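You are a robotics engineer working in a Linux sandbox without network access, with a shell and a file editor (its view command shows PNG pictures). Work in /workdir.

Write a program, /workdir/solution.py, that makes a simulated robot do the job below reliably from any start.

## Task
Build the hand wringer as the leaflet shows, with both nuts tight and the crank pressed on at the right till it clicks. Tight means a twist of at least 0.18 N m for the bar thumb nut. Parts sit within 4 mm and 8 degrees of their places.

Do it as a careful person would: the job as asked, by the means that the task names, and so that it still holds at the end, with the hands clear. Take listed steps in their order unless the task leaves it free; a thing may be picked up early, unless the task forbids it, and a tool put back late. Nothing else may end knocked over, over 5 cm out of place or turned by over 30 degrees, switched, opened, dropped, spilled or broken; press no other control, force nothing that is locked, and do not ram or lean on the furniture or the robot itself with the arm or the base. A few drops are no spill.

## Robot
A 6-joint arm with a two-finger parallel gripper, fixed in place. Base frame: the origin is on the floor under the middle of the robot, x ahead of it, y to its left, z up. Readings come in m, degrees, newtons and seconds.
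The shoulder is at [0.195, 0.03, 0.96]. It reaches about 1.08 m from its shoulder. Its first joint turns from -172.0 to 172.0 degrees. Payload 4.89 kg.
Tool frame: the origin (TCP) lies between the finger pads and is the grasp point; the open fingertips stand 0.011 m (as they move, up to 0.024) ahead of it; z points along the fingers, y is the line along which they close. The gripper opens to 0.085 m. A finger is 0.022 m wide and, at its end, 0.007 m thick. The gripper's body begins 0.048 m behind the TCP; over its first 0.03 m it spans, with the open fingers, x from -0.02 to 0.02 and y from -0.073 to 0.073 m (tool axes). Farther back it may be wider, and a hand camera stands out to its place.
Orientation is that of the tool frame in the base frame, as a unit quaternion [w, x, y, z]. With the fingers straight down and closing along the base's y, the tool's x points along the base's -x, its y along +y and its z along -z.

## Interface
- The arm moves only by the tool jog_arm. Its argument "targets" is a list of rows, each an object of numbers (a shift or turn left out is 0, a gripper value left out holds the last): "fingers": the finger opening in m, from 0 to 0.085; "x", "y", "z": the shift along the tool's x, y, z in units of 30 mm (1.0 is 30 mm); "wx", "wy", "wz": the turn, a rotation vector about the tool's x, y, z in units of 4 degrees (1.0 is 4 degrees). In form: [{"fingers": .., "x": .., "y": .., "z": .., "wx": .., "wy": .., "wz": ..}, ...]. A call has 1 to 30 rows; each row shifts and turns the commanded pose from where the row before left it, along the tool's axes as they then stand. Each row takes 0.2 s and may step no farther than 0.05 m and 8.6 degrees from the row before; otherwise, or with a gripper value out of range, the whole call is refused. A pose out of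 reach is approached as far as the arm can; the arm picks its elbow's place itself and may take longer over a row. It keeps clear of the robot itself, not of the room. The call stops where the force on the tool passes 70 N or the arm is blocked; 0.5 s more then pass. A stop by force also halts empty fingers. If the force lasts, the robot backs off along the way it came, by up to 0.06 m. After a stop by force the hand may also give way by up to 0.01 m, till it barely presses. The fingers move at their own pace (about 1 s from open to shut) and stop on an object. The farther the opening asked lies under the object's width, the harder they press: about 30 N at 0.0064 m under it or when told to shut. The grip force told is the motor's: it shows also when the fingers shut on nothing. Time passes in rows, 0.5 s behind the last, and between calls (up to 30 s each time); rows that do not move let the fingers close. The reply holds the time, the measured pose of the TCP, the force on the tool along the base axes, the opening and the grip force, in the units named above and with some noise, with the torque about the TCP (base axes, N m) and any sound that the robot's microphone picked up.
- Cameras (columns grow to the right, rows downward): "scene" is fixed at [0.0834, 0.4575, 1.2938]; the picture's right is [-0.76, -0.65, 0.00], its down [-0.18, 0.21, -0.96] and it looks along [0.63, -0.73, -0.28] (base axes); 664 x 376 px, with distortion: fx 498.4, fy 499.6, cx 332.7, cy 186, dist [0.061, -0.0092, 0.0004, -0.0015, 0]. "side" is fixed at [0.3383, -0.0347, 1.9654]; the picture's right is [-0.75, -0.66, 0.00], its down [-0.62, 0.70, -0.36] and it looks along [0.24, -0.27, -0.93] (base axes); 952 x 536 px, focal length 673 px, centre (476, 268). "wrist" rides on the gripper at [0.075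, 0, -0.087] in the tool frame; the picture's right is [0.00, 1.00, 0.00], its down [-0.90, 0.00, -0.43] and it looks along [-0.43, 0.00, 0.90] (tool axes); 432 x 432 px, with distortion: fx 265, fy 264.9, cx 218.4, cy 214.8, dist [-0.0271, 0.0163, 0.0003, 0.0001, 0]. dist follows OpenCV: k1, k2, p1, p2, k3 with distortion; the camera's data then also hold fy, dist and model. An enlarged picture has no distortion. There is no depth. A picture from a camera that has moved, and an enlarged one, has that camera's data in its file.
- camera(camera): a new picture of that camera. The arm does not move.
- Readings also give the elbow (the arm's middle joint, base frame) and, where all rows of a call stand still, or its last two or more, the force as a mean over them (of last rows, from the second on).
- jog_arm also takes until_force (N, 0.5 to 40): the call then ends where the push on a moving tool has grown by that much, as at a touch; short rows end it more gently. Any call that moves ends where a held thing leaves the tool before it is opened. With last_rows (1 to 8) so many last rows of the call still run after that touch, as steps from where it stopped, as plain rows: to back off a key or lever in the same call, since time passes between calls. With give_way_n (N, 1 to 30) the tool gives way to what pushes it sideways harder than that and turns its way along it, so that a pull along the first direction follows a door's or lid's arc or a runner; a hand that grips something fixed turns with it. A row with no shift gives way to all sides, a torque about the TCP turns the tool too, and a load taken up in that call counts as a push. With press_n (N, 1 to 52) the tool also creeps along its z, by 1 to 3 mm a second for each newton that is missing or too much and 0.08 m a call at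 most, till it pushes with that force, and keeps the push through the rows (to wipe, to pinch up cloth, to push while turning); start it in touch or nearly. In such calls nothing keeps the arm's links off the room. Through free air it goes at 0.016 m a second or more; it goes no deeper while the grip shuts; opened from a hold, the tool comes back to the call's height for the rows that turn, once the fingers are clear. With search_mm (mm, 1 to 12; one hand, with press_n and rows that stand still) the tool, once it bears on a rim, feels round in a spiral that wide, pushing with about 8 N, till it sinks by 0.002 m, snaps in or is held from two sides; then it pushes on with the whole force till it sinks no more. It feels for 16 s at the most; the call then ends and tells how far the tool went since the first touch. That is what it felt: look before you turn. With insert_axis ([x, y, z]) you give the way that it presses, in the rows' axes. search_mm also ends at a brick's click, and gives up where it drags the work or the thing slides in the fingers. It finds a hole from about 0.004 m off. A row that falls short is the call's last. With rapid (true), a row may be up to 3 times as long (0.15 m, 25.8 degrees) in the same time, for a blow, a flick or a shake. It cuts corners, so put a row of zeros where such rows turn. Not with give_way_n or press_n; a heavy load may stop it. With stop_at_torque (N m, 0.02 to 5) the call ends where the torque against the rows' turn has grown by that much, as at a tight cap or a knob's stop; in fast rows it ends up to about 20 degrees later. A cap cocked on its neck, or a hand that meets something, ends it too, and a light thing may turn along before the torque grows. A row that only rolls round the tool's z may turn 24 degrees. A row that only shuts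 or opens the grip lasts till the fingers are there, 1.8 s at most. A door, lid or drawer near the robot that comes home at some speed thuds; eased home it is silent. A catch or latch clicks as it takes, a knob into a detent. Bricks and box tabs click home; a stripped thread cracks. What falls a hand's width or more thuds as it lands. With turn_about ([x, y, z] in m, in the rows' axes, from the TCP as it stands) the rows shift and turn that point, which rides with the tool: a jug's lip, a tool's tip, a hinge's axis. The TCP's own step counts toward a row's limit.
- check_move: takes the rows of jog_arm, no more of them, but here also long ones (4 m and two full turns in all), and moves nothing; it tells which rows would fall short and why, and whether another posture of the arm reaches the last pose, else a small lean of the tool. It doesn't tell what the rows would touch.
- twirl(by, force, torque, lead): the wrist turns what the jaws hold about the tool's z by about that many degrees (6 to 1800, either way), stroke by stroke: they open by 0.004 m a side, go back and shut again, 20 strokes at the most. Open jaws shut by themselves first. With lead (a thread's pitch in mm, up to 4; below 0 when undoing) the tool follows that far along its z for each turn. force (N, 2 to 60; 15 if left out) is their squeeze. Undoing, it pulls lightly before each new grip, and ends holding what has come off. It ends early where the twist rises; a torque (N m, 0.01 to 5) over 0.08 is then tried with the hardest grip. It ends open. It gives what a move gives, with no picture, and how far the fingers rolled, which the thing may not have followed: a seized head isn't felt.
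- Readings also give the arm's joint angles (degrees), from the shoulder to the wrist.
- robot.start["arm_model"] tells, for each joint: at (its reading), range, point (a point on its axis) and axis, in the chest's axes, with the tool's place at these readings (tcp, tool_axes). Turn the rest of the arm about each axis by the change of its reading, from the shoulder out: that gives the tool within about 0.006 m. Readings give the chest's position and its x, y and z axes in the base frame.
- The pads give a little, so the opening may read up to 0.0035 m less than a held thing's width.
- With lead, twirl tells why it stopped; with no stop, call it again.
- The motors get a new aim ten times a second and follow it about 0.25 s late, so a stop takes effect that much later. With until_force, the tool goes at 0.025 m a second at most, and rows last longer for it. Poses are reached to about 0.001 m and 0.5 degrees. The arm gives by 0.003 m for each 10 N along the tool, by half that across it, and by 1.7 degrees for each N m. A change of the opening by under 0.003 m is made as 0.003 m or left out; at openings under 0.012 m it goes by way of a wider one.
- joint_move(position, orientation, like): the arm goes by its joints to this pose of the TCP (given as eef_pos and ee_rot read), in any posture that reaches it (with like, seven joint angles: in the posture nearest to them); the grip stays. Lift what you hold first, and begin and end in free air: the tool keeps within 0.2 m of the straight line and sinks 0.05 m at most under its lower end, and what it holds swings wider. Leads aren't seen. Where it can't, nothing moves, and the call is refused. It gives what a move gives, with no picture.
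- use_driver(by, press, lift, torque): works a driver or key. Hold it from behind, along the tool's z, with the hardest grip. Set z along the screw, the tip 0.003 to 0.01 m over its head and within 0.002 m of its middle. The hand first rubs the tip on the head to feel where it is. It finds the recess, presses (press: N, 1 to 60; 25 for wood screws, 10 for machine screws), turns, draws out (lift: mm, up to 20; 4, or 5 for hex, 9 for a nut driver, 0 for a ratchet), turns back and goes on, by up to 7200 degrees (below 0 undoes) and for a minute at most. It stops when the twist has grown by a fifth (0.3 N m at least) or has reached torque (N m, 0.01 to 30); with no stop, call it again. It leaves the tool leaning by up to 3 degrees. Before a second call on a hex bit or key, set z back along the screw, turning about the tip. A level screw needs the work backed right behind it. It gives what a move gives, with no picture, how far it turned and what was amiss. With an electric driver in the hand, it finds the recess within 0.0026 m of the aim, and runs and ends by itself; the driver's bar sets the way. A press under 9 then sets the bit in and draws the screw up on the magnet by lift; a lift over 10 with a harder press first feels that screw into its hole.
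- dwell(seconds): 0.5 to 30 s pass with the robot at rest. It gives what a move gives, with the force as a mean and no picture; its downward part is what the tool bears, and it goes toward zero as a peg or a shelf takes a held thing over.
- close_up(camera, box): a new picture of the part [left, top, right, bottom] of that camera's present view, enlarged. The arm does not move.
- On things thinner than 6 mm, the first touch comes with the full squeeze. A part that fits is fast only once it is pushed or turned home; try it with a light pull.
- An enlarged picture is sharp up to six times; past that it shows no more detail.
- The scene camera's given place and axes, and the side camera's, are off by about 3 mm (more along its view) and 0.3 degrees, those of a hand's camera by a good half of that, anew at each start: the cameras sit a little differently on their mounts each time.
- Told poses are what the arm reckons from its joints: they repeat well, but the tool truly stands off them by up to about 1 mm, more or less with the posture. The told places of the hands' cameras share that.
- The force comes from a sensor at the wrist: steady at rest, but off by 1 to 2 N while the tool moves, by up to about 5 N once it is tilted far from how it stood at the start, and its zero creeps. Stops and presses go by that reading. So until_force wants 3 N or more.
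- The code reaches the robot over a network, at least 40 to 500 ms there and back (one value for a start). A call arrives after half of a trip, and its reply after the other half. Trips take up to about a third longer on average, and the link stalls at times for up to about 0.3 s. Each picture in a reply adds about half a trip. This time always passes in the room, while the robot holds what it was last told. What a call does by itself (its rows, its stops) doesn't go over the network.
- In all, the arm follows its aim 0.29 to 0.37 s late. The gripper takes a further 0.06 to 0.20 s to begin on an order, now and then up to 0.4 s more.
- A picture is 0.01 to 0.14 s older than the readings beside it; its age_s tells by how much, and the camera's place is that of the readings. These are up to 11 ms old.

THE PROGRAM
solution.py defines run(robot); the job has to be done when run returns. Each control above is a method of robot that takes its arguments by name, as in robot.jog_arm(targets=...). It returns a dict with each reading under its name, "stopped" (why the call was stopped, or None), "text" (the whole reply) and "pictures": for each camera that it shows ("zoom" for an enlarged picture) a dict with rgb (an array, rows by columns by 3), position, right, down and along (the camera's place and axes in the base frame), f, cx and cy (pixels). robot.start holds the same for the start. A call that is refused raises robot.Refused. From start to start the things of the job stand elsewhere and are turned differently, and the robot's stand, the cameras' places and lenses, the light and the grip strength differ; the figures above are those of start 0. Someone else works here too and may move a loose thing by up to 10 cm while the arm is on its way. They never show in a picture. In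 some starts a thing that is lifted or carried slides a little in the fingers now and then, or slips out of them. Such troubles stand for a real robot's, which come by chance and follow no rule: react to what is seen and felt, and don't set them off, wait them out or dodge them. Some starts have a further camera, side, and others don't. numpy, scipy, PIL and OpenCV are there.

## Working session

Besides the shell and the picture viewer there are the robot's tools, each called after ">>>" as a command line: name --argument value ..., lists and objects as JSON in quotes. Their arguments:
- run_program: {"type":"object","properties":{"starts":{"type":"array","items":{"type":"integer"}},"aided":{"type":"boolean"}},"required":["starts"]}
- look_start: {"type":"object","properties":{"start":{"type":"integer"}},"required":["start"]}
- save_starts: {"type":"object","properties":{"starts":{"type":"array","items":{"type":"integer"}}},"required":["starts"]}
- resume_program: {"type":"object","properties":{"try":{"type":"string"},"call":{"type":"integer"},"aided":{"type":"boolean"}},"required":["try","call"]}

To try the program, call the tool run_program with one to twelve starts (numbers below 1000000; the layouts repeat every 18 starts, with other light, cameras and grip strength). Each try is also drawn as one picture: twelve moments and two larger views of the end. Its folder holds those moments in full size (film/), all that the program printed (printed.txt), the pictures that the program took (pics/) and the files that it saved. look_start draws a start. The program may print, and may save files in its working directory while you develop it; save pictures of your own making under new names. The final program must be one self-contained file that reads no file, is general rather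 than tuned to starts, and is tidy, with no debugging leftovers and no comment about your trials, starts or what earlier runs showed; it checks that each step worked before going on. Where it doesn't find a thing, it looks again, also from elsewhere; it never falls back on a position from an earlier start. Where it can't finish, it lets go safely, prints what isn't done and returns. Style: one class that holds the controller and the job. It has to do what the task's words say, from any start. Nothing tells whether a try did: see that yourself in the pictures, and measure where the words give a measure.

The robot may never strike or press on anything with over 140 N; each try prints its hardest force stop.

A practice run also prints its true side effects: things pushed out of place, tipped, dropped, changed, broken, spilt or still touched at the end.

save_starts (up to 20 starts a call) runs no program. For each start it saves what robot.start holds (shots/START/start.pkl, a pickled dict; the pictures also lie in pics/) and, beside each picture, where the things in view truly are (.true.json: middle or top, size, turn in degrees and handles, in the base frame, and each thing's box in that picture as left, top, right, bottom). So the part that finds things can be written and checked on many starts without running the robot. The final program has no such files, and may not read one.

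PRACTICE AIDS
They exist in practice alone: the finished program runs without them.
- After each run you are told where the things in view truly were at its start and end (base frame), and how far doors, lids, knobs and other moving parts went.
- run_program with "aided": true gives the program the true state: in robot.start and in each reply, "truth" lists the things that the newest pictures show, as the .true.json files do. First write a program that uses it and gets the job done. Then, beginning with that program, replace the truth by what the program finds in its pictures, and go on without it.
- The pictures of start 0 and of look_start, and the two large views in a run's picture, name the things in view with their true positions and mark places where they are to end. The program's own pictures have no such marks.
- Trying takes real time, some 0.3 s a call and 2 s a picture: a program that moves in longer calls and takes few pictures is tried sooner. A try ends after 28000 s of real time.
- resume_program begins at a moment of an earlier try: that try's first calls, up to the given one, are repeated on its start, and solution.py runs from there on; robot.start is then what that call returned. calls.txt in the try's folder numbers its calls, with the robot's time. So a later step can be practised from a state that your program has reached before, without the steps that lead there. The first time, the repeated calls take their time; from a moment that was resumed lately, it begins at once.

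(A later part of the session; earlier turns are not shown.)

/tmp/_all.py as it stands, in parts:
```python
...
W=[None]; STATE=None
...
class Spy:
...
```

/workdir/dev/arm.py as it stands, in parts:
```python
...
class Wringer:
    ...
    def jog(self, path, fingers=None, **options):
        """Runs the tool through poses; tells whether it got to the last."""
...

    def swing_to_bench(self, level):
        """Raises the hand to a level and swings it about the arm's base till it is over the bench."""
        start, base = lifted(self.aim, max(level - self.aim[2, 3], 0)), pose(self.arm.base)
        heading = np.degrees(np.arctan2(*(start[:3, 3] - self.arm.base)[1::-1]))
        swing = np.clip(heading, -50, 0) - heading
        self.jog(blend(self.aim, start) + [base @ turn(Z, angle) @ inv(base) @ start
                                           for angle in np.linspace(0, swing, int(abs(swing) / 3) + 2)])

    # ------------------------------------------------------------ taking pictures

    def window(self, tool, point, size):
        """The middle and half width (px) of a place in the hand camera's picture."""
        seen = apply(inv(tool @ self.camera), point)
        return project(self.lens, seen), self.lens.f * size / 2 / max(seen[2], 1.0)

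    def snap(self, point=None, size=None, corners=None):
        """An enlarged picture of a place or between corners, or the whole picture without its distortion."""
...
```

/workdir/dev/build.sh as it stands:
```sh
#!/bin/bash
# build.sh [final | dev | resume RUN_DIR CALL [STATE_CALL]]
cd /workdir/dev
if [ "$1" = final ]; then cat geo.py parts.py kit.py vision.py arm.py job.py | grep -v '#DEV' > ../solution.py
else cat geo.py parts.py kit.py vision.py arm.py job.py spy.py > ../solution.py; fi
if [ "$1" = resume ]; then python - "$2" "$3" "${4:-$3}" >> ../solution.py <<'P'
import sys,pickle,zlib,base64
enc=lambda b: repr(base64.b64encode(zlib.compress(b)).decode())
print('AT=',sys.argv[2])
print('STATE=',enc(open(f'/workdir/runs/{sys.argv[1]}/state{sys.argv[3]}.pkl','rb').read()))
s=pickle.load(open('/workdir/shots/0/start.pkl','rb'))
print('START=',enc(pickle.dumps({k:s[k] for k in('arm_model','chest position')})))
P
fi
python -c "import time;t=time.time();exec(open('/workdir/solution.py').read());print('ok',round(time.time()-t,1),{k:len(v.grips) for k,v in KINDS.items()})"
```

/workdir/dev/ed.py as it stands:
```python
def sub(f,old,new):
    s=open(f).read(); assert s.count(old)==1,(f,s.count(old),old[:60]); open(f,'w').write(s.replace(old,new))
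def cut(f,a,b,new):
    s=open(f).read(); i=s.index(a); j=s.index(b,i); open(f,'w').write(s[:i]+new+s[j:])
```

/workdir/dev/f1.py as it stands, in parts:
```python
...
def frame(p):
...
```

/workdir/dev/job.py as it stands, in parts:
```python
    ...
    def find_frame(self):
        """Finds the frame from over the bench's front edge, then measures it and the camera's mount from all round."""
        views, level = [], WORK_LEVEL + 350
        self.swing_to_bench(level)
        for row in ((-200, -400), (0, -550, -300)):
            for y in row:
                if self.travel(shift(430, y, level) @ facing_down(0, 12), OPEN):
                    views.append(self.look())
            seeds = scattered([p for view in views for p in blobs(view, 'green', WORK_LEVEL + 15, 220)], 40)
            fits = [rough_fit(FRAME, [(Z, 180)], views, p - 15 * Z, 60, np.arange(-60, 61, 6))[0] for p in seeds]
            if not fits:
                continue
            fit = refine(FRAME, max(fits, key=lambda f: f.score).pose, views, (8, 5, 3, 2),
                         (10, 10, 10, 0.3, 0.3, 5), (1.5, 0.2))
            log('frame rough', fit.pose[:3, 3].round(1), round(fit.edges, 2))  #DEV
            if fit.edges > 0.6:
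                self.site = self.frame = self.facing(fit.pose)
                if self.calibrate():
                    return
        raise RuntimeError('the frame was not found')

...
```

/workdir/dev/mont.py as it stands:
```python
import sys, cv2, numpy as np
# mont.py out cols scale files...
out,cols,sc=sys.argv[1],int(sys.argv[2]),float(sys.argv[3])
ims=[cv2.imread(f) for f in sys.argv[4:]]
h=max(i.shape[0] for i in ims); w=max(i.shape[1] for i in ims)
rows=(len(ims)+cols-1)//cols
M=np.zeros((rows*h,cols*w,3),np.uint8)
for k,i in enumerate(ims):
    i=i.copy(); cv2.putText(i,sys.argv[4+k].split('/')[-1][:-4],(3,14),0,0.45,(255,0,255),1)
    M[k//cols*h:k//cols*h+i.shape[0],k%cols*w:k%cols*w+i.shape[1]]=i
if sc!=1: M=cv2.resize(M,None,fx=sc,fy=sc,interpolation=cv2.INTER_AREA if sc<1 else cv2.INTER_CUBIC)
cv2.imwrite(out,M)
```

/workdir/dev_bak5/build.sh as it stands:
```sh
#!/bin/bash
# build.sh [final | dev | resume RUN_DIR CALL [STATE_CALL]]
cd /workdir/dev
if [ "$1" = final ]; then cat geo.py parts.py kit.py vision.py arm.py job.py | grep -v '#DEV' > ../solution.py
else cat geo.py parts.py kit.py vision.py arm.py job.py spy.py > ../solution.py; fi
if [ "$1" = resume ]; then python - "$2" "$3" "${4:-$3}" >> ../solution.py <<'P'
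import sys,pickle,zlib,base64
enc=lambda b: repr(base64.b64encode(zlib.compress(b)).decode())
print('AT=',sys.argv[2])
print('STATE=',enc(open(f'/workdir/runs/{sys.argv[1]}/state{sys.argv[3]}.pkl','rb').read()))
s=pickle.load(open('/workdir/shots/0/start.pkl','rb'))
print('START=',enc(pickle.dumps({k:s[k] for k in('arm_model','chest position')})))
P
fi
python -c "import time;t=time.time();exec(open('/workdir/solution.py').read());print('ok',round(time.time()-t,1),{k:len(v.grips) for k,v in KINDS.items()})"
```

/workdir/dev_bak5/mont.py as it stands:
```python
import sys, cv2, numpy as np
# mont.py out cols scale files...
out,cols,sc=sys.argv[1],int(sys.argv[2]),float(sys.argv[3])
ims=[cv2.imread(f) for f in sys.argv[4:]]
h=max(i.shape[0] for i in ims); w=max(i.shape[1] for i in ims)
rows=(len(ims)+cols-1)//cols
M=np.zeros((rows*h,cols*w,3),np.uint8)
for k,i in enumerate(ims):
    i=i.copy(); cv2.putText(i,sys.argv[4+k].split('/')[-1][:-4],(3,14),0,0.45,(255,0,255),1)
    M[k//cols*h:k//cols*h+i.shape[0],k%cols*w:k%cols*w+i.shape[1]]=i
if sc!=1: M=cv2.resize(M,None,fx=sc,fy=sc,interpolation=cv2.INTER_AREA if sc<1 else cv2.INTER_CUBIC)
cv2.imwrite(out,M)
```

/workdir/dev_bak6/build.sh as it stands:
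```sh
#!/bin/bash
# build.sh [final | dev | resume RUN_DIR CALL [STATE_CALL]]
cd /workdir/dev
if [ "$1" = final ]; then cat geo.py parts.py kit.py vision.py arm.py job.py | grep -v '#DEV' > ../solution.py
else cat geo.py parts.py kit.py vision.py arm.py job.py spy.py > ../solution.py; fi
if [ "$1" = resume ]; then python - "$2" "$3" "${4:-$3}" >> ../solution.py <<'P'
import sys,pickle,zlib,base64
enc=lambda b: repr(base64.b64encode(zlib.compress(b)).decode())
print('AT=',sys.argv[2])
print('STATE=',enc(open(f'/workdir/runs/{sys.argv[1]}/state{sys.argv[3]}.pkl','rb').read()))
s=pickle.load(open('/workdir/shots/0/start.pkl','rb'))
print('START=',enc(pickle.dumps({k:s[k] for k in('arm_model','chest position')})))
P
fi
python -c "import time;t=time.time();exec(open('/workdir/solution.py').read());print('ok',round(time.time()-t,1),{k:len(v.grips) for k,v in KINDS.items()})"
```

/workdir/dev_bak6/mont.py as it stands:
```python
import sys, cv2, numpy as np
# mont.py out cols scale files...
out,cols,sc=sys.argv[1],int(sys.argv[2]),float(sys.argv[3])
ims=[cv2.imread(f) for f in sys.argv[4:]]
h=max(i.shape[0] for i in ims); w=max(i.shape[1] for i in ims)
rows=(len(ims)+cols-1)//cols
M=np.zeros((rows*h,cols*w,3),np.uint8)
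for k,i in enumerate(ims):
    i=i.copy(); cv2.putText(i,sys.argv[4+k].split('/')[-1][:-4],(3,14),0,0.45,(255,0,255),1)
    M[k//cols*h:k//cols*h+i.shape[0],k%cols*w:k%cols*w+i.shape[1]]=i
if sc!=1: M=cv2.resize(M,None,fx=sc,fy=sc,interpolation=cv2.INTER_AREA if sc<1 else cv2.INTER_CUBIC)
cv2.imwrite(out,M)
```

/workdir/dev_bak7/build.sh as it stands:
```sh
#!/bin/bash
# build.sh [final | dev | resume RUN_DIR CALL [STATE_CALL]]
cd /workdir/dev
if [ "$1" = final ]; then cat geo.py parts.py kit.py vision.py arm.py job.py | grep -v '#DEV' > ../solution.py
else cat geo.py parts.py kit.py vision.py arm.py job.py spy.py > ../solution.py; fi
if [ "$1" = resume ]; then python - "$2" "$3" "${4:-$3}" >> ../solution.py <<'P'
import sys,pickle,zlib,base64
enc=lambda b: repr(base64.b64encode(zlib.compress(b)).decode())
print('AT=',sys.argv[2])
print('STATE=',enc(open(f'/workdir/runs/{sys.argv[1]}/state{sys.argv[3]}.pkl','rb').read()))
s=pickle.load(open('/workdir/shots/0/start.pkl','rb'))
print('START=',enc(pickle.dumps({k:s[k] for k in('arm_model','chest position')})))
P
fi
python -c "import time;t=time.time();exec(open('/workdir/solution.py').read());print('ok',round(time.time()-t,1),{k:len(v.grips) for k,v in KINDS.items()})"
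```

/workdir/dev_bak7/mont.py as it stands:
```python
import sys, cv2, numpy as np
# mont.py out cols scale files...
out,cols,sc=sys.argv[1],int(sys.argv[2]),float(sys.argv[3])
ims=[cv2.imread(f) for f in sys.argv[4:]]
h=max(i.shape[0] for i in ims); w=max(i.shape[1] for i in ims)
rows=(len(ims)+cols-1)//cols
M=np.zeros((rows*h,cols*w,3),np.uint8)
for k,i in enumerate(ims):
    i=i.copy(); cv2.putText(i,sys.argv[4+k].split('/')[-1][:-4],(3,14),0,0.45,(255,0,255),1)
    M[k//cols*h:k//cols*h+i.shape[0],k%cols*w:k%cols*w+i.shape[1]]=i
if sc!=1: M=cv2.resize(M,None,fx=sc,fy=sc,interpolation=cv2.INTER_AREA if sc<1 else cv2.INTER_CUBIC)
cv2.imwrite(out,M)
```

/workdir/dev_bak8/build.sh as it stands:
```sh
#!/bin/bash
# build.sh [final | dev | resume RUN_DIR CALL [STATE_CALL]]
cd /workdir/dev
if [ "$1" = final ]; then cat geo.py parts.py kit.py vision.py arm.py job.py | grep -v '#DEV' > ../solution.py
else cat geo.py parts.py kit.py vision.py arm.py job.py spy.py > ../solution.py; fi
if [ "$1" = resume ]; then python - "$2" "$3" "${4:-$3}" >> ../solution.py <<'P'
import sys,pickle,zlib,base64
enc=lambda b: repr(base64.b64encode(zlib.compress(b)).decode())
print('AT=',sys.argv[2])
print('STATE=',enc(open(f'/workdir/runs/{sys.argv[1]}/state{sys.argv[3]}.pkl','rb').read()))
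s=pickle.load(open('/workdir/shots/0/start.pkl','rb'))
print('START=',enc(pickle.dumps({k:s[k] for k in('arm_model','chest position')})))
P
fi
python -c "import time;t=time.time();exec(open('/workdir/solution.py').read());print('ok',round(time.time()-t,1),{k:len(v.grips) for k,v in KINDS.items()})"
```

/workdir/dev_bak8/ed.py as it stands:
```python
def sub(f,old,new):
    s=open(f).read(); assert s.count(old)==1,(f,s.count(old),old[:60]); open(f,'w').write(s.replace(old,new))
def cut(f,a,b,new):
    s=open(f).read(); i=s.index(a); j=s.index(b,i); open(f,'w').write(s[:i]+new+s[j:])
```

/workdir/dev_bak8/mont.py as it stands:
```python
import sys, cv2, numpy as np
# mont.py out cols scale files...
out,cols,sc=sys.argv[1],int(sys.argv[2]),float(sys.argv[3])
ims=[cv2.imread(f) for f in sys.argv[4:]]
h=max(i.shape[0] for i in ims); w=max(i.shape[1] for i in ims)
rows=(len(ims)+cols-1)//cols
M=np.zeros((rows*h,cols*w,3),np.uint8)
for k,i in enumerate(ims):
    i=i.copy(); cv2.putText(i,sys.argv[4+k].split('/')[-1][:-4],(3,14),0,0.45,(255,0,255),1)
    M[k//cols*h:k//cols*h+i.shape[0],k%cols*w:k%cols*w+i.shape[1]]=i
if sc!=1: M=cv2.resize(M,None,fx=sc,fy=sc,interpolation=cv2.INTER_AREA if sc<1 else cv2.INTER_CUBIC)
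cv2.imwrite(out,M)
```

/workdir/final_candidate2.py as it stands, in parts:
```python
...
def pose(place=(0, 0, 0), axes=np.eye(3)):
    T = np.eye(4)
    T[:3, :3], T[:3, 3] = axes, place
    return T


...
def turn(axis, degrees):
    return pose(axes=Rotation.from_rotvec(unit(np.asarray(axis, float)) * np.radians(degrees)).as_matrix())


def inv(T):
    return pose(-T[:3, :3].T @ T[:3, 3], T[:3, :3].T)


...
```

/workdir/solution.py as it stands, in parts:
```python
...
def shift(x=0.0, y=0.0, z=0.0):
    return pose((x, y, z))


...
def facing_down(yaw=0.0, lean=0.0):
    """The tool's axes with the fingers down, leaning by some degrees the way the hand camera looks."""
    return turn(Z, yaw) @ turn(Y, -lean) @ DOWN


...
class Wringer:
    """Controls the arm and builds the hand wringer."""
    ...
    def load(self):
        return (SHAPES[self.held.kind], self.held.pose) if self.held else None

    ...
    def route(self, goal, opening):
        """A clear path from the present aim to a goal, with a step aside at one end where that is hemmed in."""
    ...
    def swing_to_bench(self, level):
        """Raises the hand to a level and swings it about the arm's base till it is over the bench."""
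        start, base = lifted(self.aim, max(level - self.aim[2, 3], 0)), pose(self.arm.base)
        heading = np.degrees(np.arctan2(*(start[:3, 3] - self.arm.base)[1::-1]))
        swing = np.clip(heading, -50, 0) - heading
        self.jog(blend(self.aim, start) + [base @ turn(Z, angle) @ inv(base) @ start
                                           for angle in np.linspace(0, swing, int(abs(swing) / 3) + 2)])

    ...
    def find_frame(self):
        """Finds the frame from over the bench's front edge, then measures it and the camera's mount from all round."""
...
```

```bash
cd /workdir/dev; export OMP_NUM_THREADS=1; ./build.sh; cat >> ../solution.py <<'EOF'

def run(robot):
    w=Wringer(Spy(robot))
    print(robot.start['text'])
    w.swing_to_bench(1240)
    print(w.reading['text'], w.reading['stopped'])
    w.swing_to_bench(1240)
    print(w.reading['text'], w.reading['stopped'])
EOF
python - <<'EOF'
import pickle
for s in (400,208,1012,4):
    d=pickle.load(open(f'/workdir/shots/{s}/start.pkl','rb')); print(s,d['eef_pos'],d['ee_rot'],d['joint angles'],d['elbow'])
print(d['arm_model']['range'])
EOF
```

```text
ok 1.5 {'pressure roller': 260, 'drive roller': 260, 'top bar': 756, 'drip pan': 616, 'crank': 6934, 'pressure block': 3772, 'bearing block': 3764, 'thumb nut': 3960}
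400 [0.0904, -0.4655, 1.1893] [0.0, 0.0, 1.0, 0.0] [-103.0, -5.7, 0.0, 88.6, 82.9, 90.0, -103.0] [0.0761, 0.0401, 1.3831]
208 [0.1056, -0.4629, 1.2093] [0.001, -0.001, 1.0, 0.0] [-101.2, -5.5, 0.0, 85.4, 79.9, 89.9, -101.2] [0.075, 0.038, 1.383]
1012 [0.1058, -0.4617, 1.1926] [-0.001, 0.0, 1.0, 0.0] [-101.1, -6.0, 0.0, 88.4, 82.5, 90.0, -101.0] [0.075, 0.042, 1.383]
4 [0.1843, -0.4368, 1.2474] [0.0, 0.0, 1.0, 0.0] [-91.3, -5.9, 0.0, 80.1, 74.2, 90.0, -91.3] [0.068, 0.0431, 1.3831]
[[-170.0, 170.0], [-95.0, 112.0], [0.0, 0.0], [2.0, 164.0], [-66.0, 273.0], [-170.0, 170.0], [-175.0, 175.0]]
```

>>> run_program --starts '[400]' --aided true

```text
start 400: the program ran to its end; ended at 2 s after 2 calls; force stops 0; side effects: none; picture: runs/048_start400/film.png
truly, at the start (base frame, m): drip pan middle [0.393, -0.45, 0.901], turned -135.0 degrees; bearing block middle [0.384, -0.319, 0.905], turned -142.0 degrees; pressure block middle [0.53, -0.24, 0.909], turned -95.0 degrees; bearing block middle [0.45, -0.24, 0.905], turned 6.0 degrees; pressure block middle [0.6, -0.24, 0.909], turned -5.0 degrees; drive roller middle [0.49, -0.08, 0.915], turned -90.0 degrees; pressure roller middle [0.49, -0.16, 0.915], turned -90.0 degrees; top bar middle [0.49, -0.775, 0.905], turned 0.0 degrees; bar thumb nut middle [0.51, -0.716, 0.899], turned -105.0 degrees; bar thumb nut middle [0.677, -0.663, 0.887], turned -14.0 degrees; wringer crank middle [0.361, -0.624, 0.903], turned 47.0 degrees
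truly, at the end (base frame, m): drip pan middle [0.393, -0.45, 0.901], turned -135.0 degrees; bearing block middle [0.384, -0.319, 0.905], turned -142.0 degrees; pressure block middle [0.53, -0.24, 0.909], turned -95.0 degrees; bearing block middle [0.45, -0.24, 0.905], turned 6.0 degrees; pressure block middle [0.6, -0.24, 0.909], turned -5.0 degrees; drive roller middle [0.49, -0.08, 0.915], turned -90.0 degrees; pressure roller middle [0.49, -0.16, 0.915], turned -90.0 degrees; top bar middle [0.49, -0.775, 0.905], turned 0.0 degrees; bar thumb nut middle [0.51, -0.716, 0.899], turned -105.0 degrees; bar thumb nut middle [0.677, -0.663, 0.887], turned -14.0 degrees; wringer crank middle [0.361, -0.624, 0.903], turned 47.0 degrees
time_s: 0.0
eef_pos: [0.0904, -0.4655, 1.1893]
ee_rot: [0.0, 0.0, 1.0, 0.0]
ft_force: [0.0, 0.0, 0.0]
moment: [0.0, 0.0, 0.0]
opening: 0.0851
finger_force: 0.2
joint angles: [-103.0, -5.7, 0.0, 88.6, 82.9, 90.0, -103.0]
elbow: [0.0761, 0.0401, 1.3831]
chest position: [0.0002, 0.0002, 0.96]
chest axes: [[1.0, 0.0004, 0.0], [-0.0004, 1.0, 0.0], [0.0, 0.0, 1.0]]
time_s: 1.2
eef_pos: [0.0903, -0.4654, 1.2293]
ee_rot: [0.0, 0.0, 1.0, 0.0]
ft_force: [-0.1, 0.3, -0.5]
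moment: [-0.04, -0.01, -0.01]
opening: 0.0851
finger_force: 0.1
joint angles: [-103.0, -4.8, 0.0, 81.8, 77.1, 90.0, -103.0]
elbow: [0.075, 0.0328, 1.384]
out of reach, approached as far as the arm can: row 2 (row 2: the arm would meet the robot's body; short by 0.011 m and 0.0 degrees)
joints allow a turn about the tool's z of: [270.0, -70.0]
chest position: [0.0002, 0.0002, 0.96]
chest axes: [[1.0, 0.0, 0.0], [0.0, 1.0, 0.0], [0.0, 0.0, 1.0]] None
time_s: 2.2
eef_pos: [0.0903, -0.4655, 1.2292]
ee_rot: [0.0, 0.0, 1.0, 0.0]
ft_force: [-0.2, 0.2, -0.2]
moment: [-0.02, -0.02, -0.02]
opening: 0.0851
finger_force: 0.0
joint angles: [-103.0, -4.8, 0.0, 81.8, 77.1, 90.0, -103.0]
elbow: [0.075, 0.0328, 1.384]
out of reach, approached as far as the arm can: row 1 (row 1: the arm would meet the robot's body; short by 0.011 m and 0.0 degrees)
joints allow a turn about the tool's z of: [270.0, -70.0]
chest position: [0.0002, 0.0002, 0.96]
chest axes: [[1.0, 0.0, 0.0], [0.0, 1.0, 0.0], [0.0, 0.0, 1.0]] None
```

```bash
cd /workdir/dev; cat > /tmp/e.py <<'EOF'
from ed import *
cut('arm.py','    def swing_to_bench(self, level):','    # ------------------------------------------------------------ taking pictures','''    def swing_to_bench(self):
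        """Swings the arm about its base, away from the robot's body, till the hand is over the bench."""
        base = pose(self.arm.base)
        heading = np.degrees(np.arctan2(*(self.aim[:3, 3] - self.arm.base)[1::-1]))
        swing = np.clip(heading, -50, 0) - heading
        self.jog([base @ turn(Z, angle) @ inv(base) @ self.aim
                  for angle in np.linspace(0, swing, int(abs(swing) / 3) + 2)[1:]])

''')
sub('job.py','''        self.swing_to_bench(level)
        for row in ((-200, -400), (0, -550, -300)):
''','''        for row in ((-200, -400), (0, -550, -300)):
            self.swing_to_bench()
''')
EOF
PYTHONPATH=. python /tmp/e.py; sed -n 18,40p job.py
```

```text
        """Finds the frame from over the bench's front edge, then measures it and the camera's mount from all round."""
        views, level = [], WORK_LEVEL + 350
        for row in ((-200, -400), (0, -550, -300)):
            self.swing_to_bench()
            for y in row:
                if self.travel(shift(430, y, level) @ facing_down(0, 12), OPEN):
                    views.append(self.look())
            seeds = scattered([p for view in views for p in blobs(view, 'green', WORK_LEVEL + 15, 220)], 40)
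            fits = [rough_fit(FRAME, [(Z, 180)], views, p - 15 * Z, 60, np.arange(-60, 61, 6))[0] for p in seeds]
            if not fits:
                continue
            fit = refine(FRAME, max(fits, key=lambda f: f.score).pose, views, (8, 5, 3, 2),
                         (10, 10, 10, 0.3, 0.3, 5), (1.5, 0.2))
            log('frame rough', fit.pose[:3, 3].round(1), round(fit.edges, 2))  #DEV
            if fit.edges > 0.6:
                self.site = self.frame = self.facing(fit.pose)
                if self.calibrate():
                    return
        raise RuntimeError('the frame was not found')

    def calibrate(self):
        point, views = apply(self.frame, (0, 0, 90)), []
        for yaw, lean, back in ((0, -15, (-0.1, 0, 1)), (70, 5, (-0.2, -0.55, 1)), (10, 20, (-0.9, 0, 1)),
```

>>> save_starts --starts '[3604,3622,3640,3658,3676,3694,3712,3730,3748,3766,3610,3628,3646,3664,3682,3700,3718,3736,3754,3772]'

```text
shots/3604: start.pkl, pics/000_scene.true.json, pics/000_wrist.true.json, pics/000_side.true.json
shots/3622: start.pkl, pics/000_scene.true.json, pics/000_wrist.true.json, pics/000_side.true.json
shots/3640: start.pkl, pics/000_scene.true.json, pics/000_wrist.true.json, pics/000_side.true.json
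shots/3658: start.pkl, pics/000_scene.true.json, pics/000_wrist.true.json, pics/000_side.true.json
shots/3676: start.pkl, pics/000_scene.true.json, pics/000_wrist.true.json, pics/000_side.true.json
shots/3694: start.pkl, pics/000_scene.true.json, pics/000_wrist.true.json, pics/000_side.true.json
shots/3712: start.pkl, pics/000_scene.true.json, pics/000_wrist.true.json, pics/000_side.true.json
shots/3730: start.pkl, pics/000_scene.true.json, pics/000_wrist.true.json, pics/000_side.true.json
shots/3748: start.pkl, pics/000_scene.true.json, pics/000_wrist.true.json, pics/000_side.true.json
shots/3766: start.pkl, pics/000_scene.true.json, pics/000_wrist.true.json, pics/000_side.true.json
shots/3610: start.pkl, pics/000_scene.true.json, pics/000_wrist.true.json, pics/000_side.true.json
shots/3628: start.pkl, pics/000_scene.true.json, pics/000_wrist.true.json, pics/000_side.true.json
shots/3646: start.pkl, pics/000_scene.true.json, pics/000_wrist.true.json, pics/000_side.true.json
shots/3664: start.pkl, pics/000_scene.true.json, pics/000_wrist.true.json, pics/000_side.true.json
shots/3682: start.pkl, pics/000_scene.true.json, pics/000_wrist.true.json, pics/000_side.true.json
shots/3700: start.pkl, pics/000_scene.true.json, pics/000_wrist.true.json, pics/000_side.true.json
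shots/3718: start.pkl, pics/000_scene.true.json, pics/000_wrist.true.json, pics/000_side.true.json
shots/3736: start.pkl, pics/000_scene.true.json, pics/000_wrist.true.json, pics/000_side.true.json
shots/3754: start.pkl, pics/000_scene.true.json, pics/000_wrist.true.json, pics/000_side.true.json
shots/3772: start.pkl, pics/000_scene.true.json, pics/000_wrist.true.json, pics/000_side.true.json
```

>>> save_starts --starts '[3600,3618,3636,3654,3672,3606,3624,3642,3660,3678,3611,3629,3647,3665,3683,3612,3630,3648,3666,3684]'

```text
shots/3600: start.pkl, pics/000_scene.true.json, pics/000_wrist.true.json, pics/000_side.true.json
shots/3618: start.pkl, pics/000_scene.true.json, pics/000_wrist.true.json, pics/000_side.true.json
shots/3636: start.pkl, pics/000_scene.true.json, pics/000_wrist.true.json, pics/000_side.true.json
shots/3654: start.pkl, pics/000_scene.true.json, pics/000_wrist.true.json, pics/000_side.true.json
shots/3672: start.pkl, pics/000_scene.true.json, pics/000_wrist.true.json, pics/000_side.true.json
shots/3606: start.pkl, pics/000_scene.true.json, pics/000_wrist.true.json, pics/000_side.true.json
shots/3624: start.pkl, pics/000_scene.true.json, pics/000_wrist.true.json, pics/000_side.true.json
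shots/3642: start.pkl, pics/000_scene.true.json, pics/000_wrist.true.json, pics/000_side.true.json
shots/3660: start.pkl, pics/000_scene.true.json, pics/000_wrist.true.json, pics/000_side.true.json
shots/3678: start.pkl, pics/000_scene.true.json, pics/000_wrist.true.json, pics/000_side.true.json
shots/3611: start.pkl, pics/000_scene.true.json, pics/000_wrist.true.json, pics/000_side.true.json
shots/3629: start.pkl, pics/000_scene.true.json, pics/000_wrist.true.json, pics/000_side.true.json
shots/3647: start.pkl, pics/000_scene.true.json, pics/000_wrist.true.json, pics/000_side.true.json
shots/3665: start.pkl, pics/000_scene.true.json, pics/000_wrist.true.json, pics/000_side.true.json
shots/3683: start.pkl, pics/000_scene.true.json, pics/000_wrist.true.json, pics/000_side.true.json
shots/3612: start.pkl, pics/000_scene.true.json, pics/000_wrist.true.json, pics/000_side.true.json
shots/3630: start.pkl, pics/000_scene.true.json, pics/000_wrist.true.json, pics/000_side.true.json
shots/3648: start.pkl, pics/000_scene.true.json, pics/000_wrist.true.json, pics/000_side.true.json
shots/3666: start.pkl, pics/000_scene.true.json, pics/000_wrist.true.json, pics/000_side.true.json
shots/3684: start.pkl, pics/000_scene.true.json, pics/000_wrist.true.json, pics/000_side.true.json
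```

```bash
cd /workdir/dev; export OMP_NUM_THREADS=1; ./build.sh; cat > w1.py <<'EOF'
import pickle,sys,glob
exec(open('/workdir/solution.py').read())
class R: Refused=Exception
rows=[]
for s in sys.argv[1:]:
    r=R(); r.start=pickle.load(open(f'/workdir/shots/{s}/start.pkl','rb'))
    w=Wringer(r)
    def jog(path,fingers=None,**k):
        w.aim=path[-1]; return True
    w.jog=jog
    p0=w.aim[:3,3].copy(); d=p0-w.arm.base
    w.swing_to_bench()
    ok=[w.route(shift(430,y,1240)@facing_down(0,12),85) is not None for y in (-200,-400,0,-550,-300)]
    rows.append((s,round(np.hypot(*d[:2])),round(np.degrees(np.arctan2(d[1],d[0]))),round(p0[2]),round(p0[0]),''.join('01'[o] for o in ok),r.start['joint angles']))
print('bad',[r for r in rows if r[5]!='11111'])
for k,n in ((1,'r'),(2,'head'),(3,'z'),(4,'x')):
    rs=sorted(rows,key=lambda r:r[k]); print(n,[r[:5] for r in rs[:4]],[r[:5] for r in rs[-3:]])
J=np.array([r[6] for r in rows]); print(J.min(0),J.max(0))
EOF
python w1.py $(ls ../shots | sort -n)
```

```text
ok 1.4 {'pressure roller': 260, 'drive roller': 260, 'top bar': 756, 'drip pan': 616, 'crank': 6934, 'pressure block': 3772, 'bearing block': 3764, 'thumb nut': 3960}
bad []
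r [('1029', 379, -28, 1238, 395), ('1040', 386, 5, 1250, 444), ('3654', 387, -4, 1232, 446), ('3604', 388, 3, 1201, 447)] [('1030', 557, -37, 1168, 502), ('3610', 558, -74, 1163, 212), ('13', 559, -36, 1166, 514)]
head [('400', 467, -86, 1189, 90), ('208', 465, -84, 1209, 106), ('1012', 464, -84, 1193, 106), ('10', 549, -82, 1236, 138)] [('209', 418, 22, 1253, 449), ('1026', 462, 22, 1240, 490), ('1019', 397, 24, 1188, 421)]
z [('3606', 498, -2, 1158, 557), ('1005', 502, -11, 1159, 553), ('3772', 484, -3, 1160, 543), ('16', 449, 6, 1162, 507)] [('1031', 439, -57, 1265, 298), ('1046', 416, 12, 1265, 467), ('3730', 415, 3, 1265, 474)]
x [('400', 467, -86, 1189, 90), ('208', 465, -84, 1209, 106), ('1012', 464, -84, 1193, 106), ('3664', 462, -81, 1182, 129)] [('1039', 500, 1, 1212, 560), ('3665', 504, -7, 1195, 560), ('1010', 549, -7, 1164, 605)]
[-103.   -16.5    0.    67.7   70.9   89.8 -103. ] [ 4.8  7.1  0.  97.  87.7 90.2  4.9]
```

```bash
cd /workdir/dev; export OMP_NUM_THREADS=1; ./build.sh; cat >> ../solution.py <<'EOF'

def run(robot):
    w=Wringer(Spy(robot)); W[0]=w
    w.find_frame()
    print('frame',w.frame[:3,3].round(1),len(w.unreached))
EOF
```

```text
ok 1.3 {'pressure roller': 260, 'drive roller': 260, 'top bar': 756, 'drip pan': 616, 'crank': 6934, 'pressure block': 3772, 'bearing block': 3764, 'thumb nut': 3960}
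```

>>> run_program --starts '[400,208,10,3610,1019,1010]' --aided true

```text
start 400: the program ran to its end; ended at 24 s after 15 calls; force stops 0; side effects: none; picture: runs/051_start400/film.png
truly, at the start (base frame, m): drip pan middle [0.393, -0.45, 0.901], turned -135.0 degrees; bearing block middle [0.384, -0.319, 0.905], turned -142.0 degrees; pressure block middle [0.53, -0.24, 0.909], turned -95.0 degrees; bearing block middle [0.45, -0.24, 0.905], turned 6.0 degrees; pressure block middle [0.6, -0.24, 0.909], turned -5.0 degrees; drive roller middle [0.49, -0.08, 0.915], turned -90.0 degrees; pressure roller middle [0.49, -0.16, 0.915], turned -90.0 degrees; top bar middle [0.49, -0.775, 0.905], turned 0.0 degrees; bar thumb nut middle [0.51, -0.716, 0.899], turned -105.0 degrees; bar thumb nut middle [0.677, -0.663, 0.887], turned -14.0 degrees; wringer crank middle [0.361, -0.624, 0.903], turned 47.0 degrees
truly, at the end (base frame, m): drip pan middle [0.393, -0.45, 0.901], turned -135.0 degrees; bearing block middle [0.384, -0.319, 0.905], turned -142.0 degrees; pressure block middle [0.53, -0.24, 0.909], turned -95.0 degrees; bearing block middle [0.45, -0.24, 0.905], turned 6.0 degrees; pressure block middle [0.6, -0.24, 0.909], turned -5.0 degrees; drive roller middle [0.49, -0.08, 0.915], turned -90.0 degrees; pressure roller middle [0.49, -0.16, 0.915], turned -90.0 degrees; top bar middle [0.49, -0.775, 0.905], turned 0.0 degrees; bar thumb nut middle [0.51, -0.716, 0.899], turned -105.0 degrees; bar thumb nut middle [0.677, -0.663, 0.887], turned -14.0 degrees; wringer crank middle [0.361, -0.624, 0.903], turned 47.0 degrees; wringer frame middle [0.55, -0.4, 0.98], turned -90.0 degrees; hand wringer work board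 middle [0.49, -0.43, 0.896], turned -90.0 degrees; hand wringer leaflet middle [0.75, -0.22, 1.013], turned -90.0 degrees
frame [ 550.3 -399.8  891.9] 0

start 208: the program ran to its end; ended at 24 s after 15 calls; force stops 0; side effects: none; picture: runs/051_start208/film.png
truly, at the start (base frame, m): drip pan middle [0.409, -0.38, 0.901], turned 87.0 degrees; bearing block middle [0.392, -0.215, 0.905], turned -61.0 degrees; pressure block middle [0.58, -0.19, 0.909], turned -95.0 degrees; bearing block middle [0.522, -0.182, 0.905], turned 126.0 degrees; pressure block middle [0.65, -0.19, 0.909], turned -5.0 degrees; drive roller middle [0.54, -0.03, 0.915], turned -90.0 degrees; pressure roller middle [0.54, -0.11, 0.915], turned -90.0 degrees; top bar middle [0.464, -0.774, 0.905], turned -96.0 degrees; bar thumb nut middle [0.568, -0.613, 0.899], turned -13.0 degrees; bar thumb nut middle [0.662, -0.755, 0.899], turned -124.0 degrees; wringer crank middle [0.48, -0.555, 0.903], turned 46.0 degrees
truly, at the end (base frame, m): drip pan middle [0.409, -0.38, 0.901], turned 87.0 degrees; bearing block middle [0.392, -0.215, 0.905], turned -61.0 degrees; pressure block middle [0.58, -0.19, 0.909], turned -95.0 degrees; bearing block middle [0.522, -0.182, 0.905], turned 126.0 degrees; pressure block middle [0.65, -0.19, 0.909], turned -5.0 degrees; drive roller middle [0.54, -0.03, 0.915], turned -90.0 degrees; pressure roller middle [0.54, -0.11, 0.915], turned -90.0 degrees; top bar middle [0.464, -0.774, 0.905], turned -96.0 degrees; bar thumb nut middle [0.568, -0.613, 0.899], turned -13.0 degrees; bar thumb nut middle [0.662, -0.755, 0.899], turned -124.0 degrees; wringer crank middle [0.48, -0.555, 0.903], turned 46.0 degrees; wringer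 frame middle [0.6, -0.35, 0.98], turned -90.0 degrees; hand wringer work board middle [0.54, -0.38, 0.896], turned -90.0 degrees; hand wringer leaflet middle [0.8, -0.17, 1.013], turned -90.0 degrees; sponge middle [0.936, -0.476, 1.436]
frame [ 600.9 -349.8  891.6] 0

start 10: the program ran to its end; ended at 28 s after 15 calls; force stops 0; side effects: none; picture: runs/051_start10/film.png
truly, at the start (base frame, m): drip pan middle [0.409, -0.38, 0.901], turned 87.0 degrees; bearing block middle [0.392, -0.215, 0.905], turned -61.0 degrees; pressure block middle [0.58, -0.19, 0.909], turned -95.0 degrees; bearing block middle [0.522, -0.182, 0.905], turned 126.0 degrees; pressure block middle [0.65, -0.19, 0.909], turned -5.0 degrees; drive roller middle [0.54, -0.03, 0.915], turned -90.0 degrees; pressure roller middle [0.54, -0.11, 0.915], turned -90.0 degrees; top bar middle [0.464, -0.774, 0.905], turned -96.0 degrees; bar thumb nut middle [0.568, -0.613, 0.899], turned -13.0 degrees; bar thumb nut middle [0.662, -0.755, 0.899], turned -124.0 degrees; wringer crank middle [0.48, -0.555, 0.903], turned 46.0 degrees
truly, at the end (base frame, m): drip pan middle [0.409, -0.38, 0.901], turned 87.0 degrees; bearing block middle [0.392, -0.215, 0.905], turned -61.0 degrees; pressure block middle [0.58, -0.19, 0.909], turned -95.0 degrees; bearing block middle [0.522, -0.182, 0.905], turned 126.0 degrees; pressure block middle [0.65, -0.19, 0.909], turned -5.0 degrees; drive roller middle [0.54, -0.03, 0.915], turned -90.0 degrees; pressure roller middle [0.54, -0.11, 0.915], turned -90.0 degrees; top bar middle [0.464, -0.774, 0.905], turned -96.0 degrees; bar thumb nut middle [0.568, -0.613, 0.899], turned -13.0 degrees; bar thumb nut middle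 [0.662, -0.755, 0.899], turned -124.0 degrees; wringer crank middle [0.48, -0.555, 0.903], turned 46.0 degrees; wringer frame middle [0.6, -0.35, 0.98], turned -90.0 degrees; hand wringer work board middle [0.54, -0.38, 0.896], turned -90.0 degrees; hand wringer leaflet middle [0.8, -0.17, 1.013], turned -90.0 degrees; order card middle [0.909, -0.371, 1.421], turned -179.0 degrees; sponge middle [0.936, -0.476, 1.436]
frame [ 600.4 -349.1  892. ] 0

start 3610: the program ran to its end; ended at 23 s after 15 calls; force stops 0; side effects: none; picture: runs/051_start3610/film.png
truly, at the start (base frame, m): drip pan middle [0.409, -0.38, 0.901], turned 87.0 degrees; bearing block middle [0.392, -0.215, 0.905], turned -61.0 degrees; pressure block middle [0.58, -0.19, 0.909], turned -95.0 degrees; bearing block middle [0.522, -0.182, 0.905], turned 126.0 degrees; pressure block middle [0.65, -0.19, 0.909], turned -5.0 degrees; drive roller middle [0.54, -0.03, 0.915], turned -90.0 degrees; pressure roller middle [0.54, -0.11, 0.915], turned -90.0 degrees; top bar middle [0.464, -0.774, 0.905], turned -96.0 degrees; bar thumb nut middle [0.568, -0.613, 0.899], turned -13.0 degrees; bar thumb nut middle [0.662, -0.755, 0.899], turned -125.0 degrees; wringer crank middle [0.48, -0.555, 0.903], turned 46.0 degrees
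truly, at the end (base frame, m): drip pan middle [0.409, -0.38, 0.901], turned 87.0 degrees; bearing block middle [0.392, -0.215, 0.905], turned -61.0 degrees; pressure block middle [0.58, -0.19, 0.909], turned -95.0 degrees; bearing block middle [0.522, -0.182, 0.905], turned 126.0 degrees; pressure block middle [0.65, -0.19, 0.909], turned -5.0 degrees; drive roller middle [0.54, -0.03, 0.915], turned -90.0 degrees; pressure roller middle [0.54, -0.11, 0.915], turned -90.0 degrees; top bar middle [0.464, -0.774, 0.905], turned -96.0 degrees; bar thumb nut middle [0.568, -0.613, 0.899], turned -13.0 degrees; bar thumb nut middle [0.662, -0.755, 0.899], turned -125.0 degrees; wringer crank middle [0.48, -0.555, 0.903], turned 46.0 degrees; wringer frame middle [0.6, -0.35, 0.98], turned -90.0 degrees; hand wringer work board middle [0.54, -0.38, 0.896], turned -90.0 degrees; hand wringer leaflet middle [0.8, -0.17, 1.013], turned -90.0 degrees; order card middle [0.909, -0.371, 1.421], turned -179.0 degrees; sponge middle [0.936, -0.477, 1.436]
frame [ 600.2 -350.4  891.7] 0

start 1019: the program ran to its end; ended at 28 s after 15 calls; force stops 0; side effects: none; picture: runs/051_start1019/film.png
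truly, at the start (base frame, m): drip pan middle [0.495, -0.25, 0.901], turned -87.0 degrees; bearing block middle [0.451, -0.14, 0.905], turned 85.0 degrees; pressure block middle [0.63, -0.09, 0.909], turned -95.0 degrees; bearing block middle [0.559, -0.074, 0.905], turned 46.0 degrees; pressure block middle [0.7, -0.09, 0.909], turned -5.0 degrees; drive roller middle [0.59, 0.07, 0.915], turned -90.0 degrees; pressure roller middle [0.59, -0.01, 0.915], turned -90.0 degrees; top bar middle [0.544, -0.696, 0.903], turned -142.0 degrees; bar thumb nut middle [0.599, -0.54, 0.899], turned 135.0 degrees; bar thumb nut middle [0.659, -0.511, 0.899], turned 87.0 degrees; wringer crank middle [0.476, -0.483, 0.903], turned 47.0 degrees
truly, at the end (base frame, m): drip pan middle [0.495, -0.25, 0.901], turned -87.0 degrees; bearing block middle [0.451, -0.14, 0.905], turned 85.0 degrees; pressure block middle [0.63, -0.09, 0.909], turned -95.0 degrees; bearing block middle [0.559, -0.074, 0.905], turned 46.0 degrees; pressure block middle [0.7, -0.09, 0.909], turned -5.0 degrees; drive roller middle [0.59, 0.07, 0.915], turned -90.0 degrees; pressure roller middle [0.59, -0.01, 0.915], turned -90.0 degrees; top bar middle [0.544, -0.696, 0.903], turned -142.0 degrees; bar thumb nut middle [0.599, -0.54, 0.899], turned 135.0 degrees; bar thumb nut middle [0.659, -0.511, 0.899], turned 87.0 degrees; wringer crank middle [0.476, -0.483, 0.903], turned 47.0 degrees; wringer frame middle [0.65, -0.25, 0.98], turned -90.0 degrees; hand wringer work board middle [0.59, -0.28, 0.896], turned -90.0 degrees; hand wringer leaflet middle [0.85, -0.07, 1.013], turned -90.0 degrees
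frame [ 649.1 -250.9  891.7] 0

start 1010: the program ran to its end; ended at 20 s after 15 calls; force stops 0; side effects: none; picture: runs/051_start1010/film.png
truly, at the start (base frame, m): drip pan middle [0.358, -0.307, 0.901], turned 86.0 degrees; bearing block middle [0.35, -0.146, 0.905], turned 156.0 degrees; pressure block middle [0.443, -0.178, 0.909], turned 64.0 degrees; bearing block middle [0.46, -0.225, 0.905], turned -87.0 degrees; pressure block middle [0.6, -0.09, 0.909], turned -5.0 degrees; drive roller middle [0.49, 0.07, 0.915], turned -90.0 degrees; pressure roller middle [0.49, -0.01, 0.915], turned -90.0 degrees; top bar middle [0.524, -0.686, 0.904], turned -175.0 degrees; bar thumb nut middle [0.472, -0.552, 0.899], turned -170.0 degrees; bar thumb nut middle [0.631, -0.561, 0.899], turned 107.0 degrees; wringer crank middle [0.454, -0.484, 0.903], turned 15.0 degrees; hand wringer leaflet middle [0.75, -0.07, 1.013], turned -90.0 degrees; wringer frame middle [0.55, -0.25, 0.98], turned -90.0 degrees; hand wringer work board middle [0.49, -0.28, 0.896], turned -90.0 degrees; order card middle [0.859, -0.279, 1.421], turned 167.0 degrees; moisture meter middle [0.922, -0.17, 0.893], turned -90.0 degrees
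truly, at the end (base frame, m): drip pan middle [0.358, -0.307, 0.901], turned 86.0 degrees; bearing block middle [0.35, -0.146, 0.905], turned 156.0 degrees; pressure block middle [0.443, -0.178, 0.909], turned 64.0 degrees; bearing block middle [0.46, -0.225, 0.905], turned -87.0 degrees; pressure block middle [0.6, -0.09, 0.909], turned -5.0 degrees; drive roller middle [0.49, 0.07, 0.915], turned -90.0 degrees; pressure roller middle [0.49, -0.01, 0.915], turned -90.0 degrees; top bar middle [0.524, -0.686, 0.904], turned -175.0 degrees; bar thumb nut middle [0.472, -0.552, 0.899], turned -170.0 degrees; bar thumb nut middle [0.631, -0.561, 0.899], turned 107.0 degrees; wringer crank middle [0.454, -0.484, 0.903], turned 15.0 degrees; wringer frame middle [0.55, -0.25, 0.98], turned -90.0 degrees; hand wringer work board middle [0.49, -0.28, 0.896], turned -90.0 degrees; hand wringer leaflet middle [0.75, -0.07, 1.013], turned -90.0 degrees; order card middle [0.859, -0.279, 1.421], turned 167.0 degrees; sponge middle [0.854, -0.384, 1.436]
frame [ 549.2 -249.   891.9] 0
```

```bash
cd /workdir/dev; export OMP_NUM_THREADS=1; ./build.sh final; cd ..; cp solution.py final_candidate3.py; cp dev/*.py dev/*.sh dev_bak8/; ls runs/046_start409/film | head -30; ls runs/046_start409/pics | tail -8
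```

```text
ok 1.3 {'pressure roller': 260, 'drive roller': 260, 'top bar': 756, 'drip pan': 616, 'crank': 6934, 'pressure block': 3772, 'bearing block': 3764, 'thumb nut': 3960}
00_0s.png
01_39s.png
02_89s.png
03_126s.png
04_188s.png
05_260s.png
06_325s.png
07_451s.png
08_619s.png
09_863s.png
10_1077s.png
11_1210s.png
490_zoom.json
490_zoom.png
499_zoom.json
499_zoom.png
502_zoom.json
502_zoom.png
504_zoom.json
504_zoom.png
```

View /workdir/runs/046_start409/film.png

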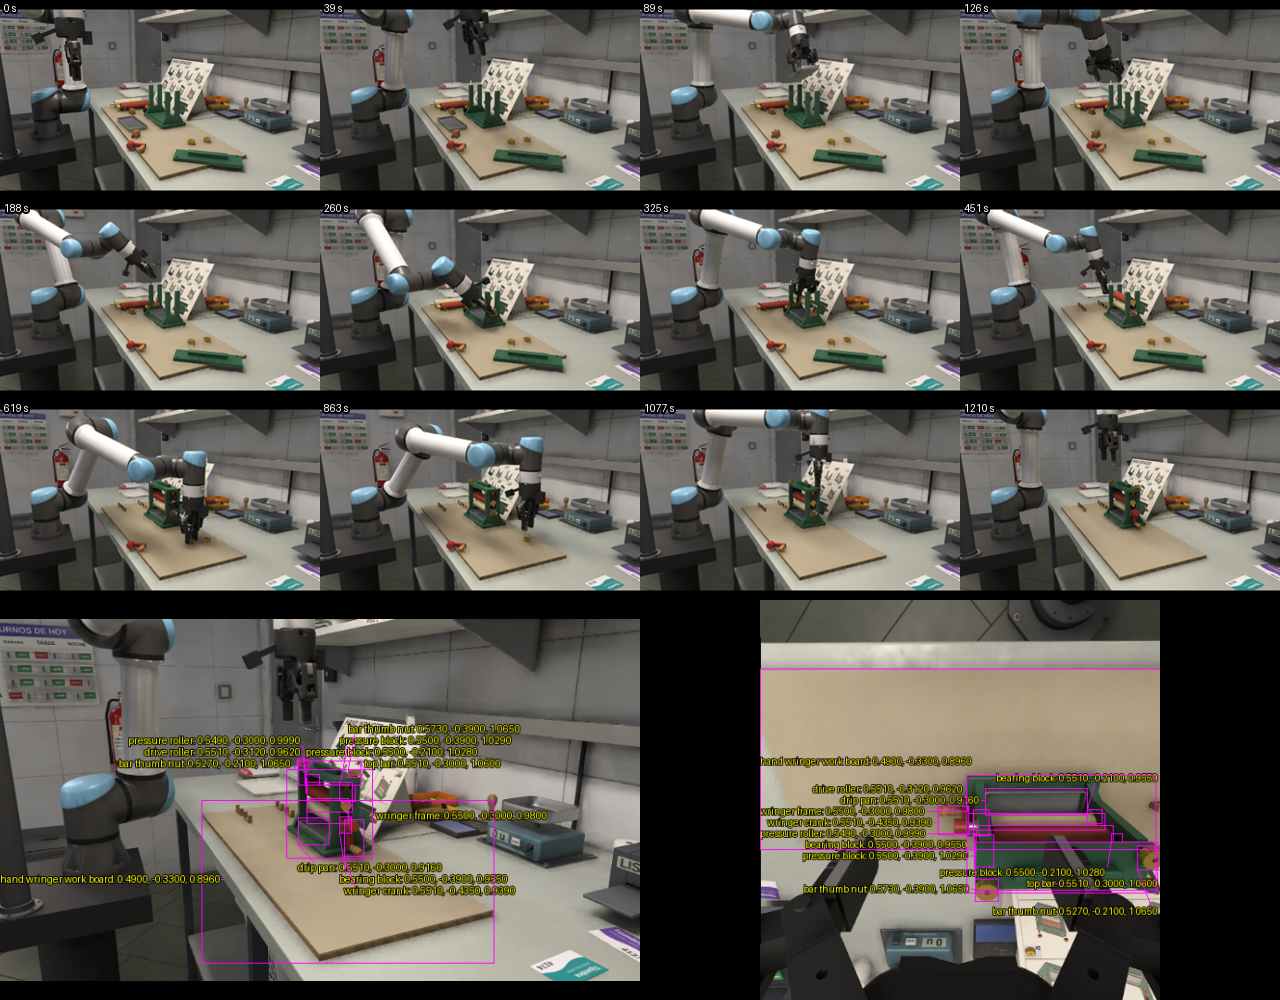

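```bash
cd /workdir; python dev/mont.py my/a.png 3 1 runs/046_start409/pics/{499,502,504}_zoom.png; cmp solution.py final_candidate3.py && echo same
```

```text
same
```

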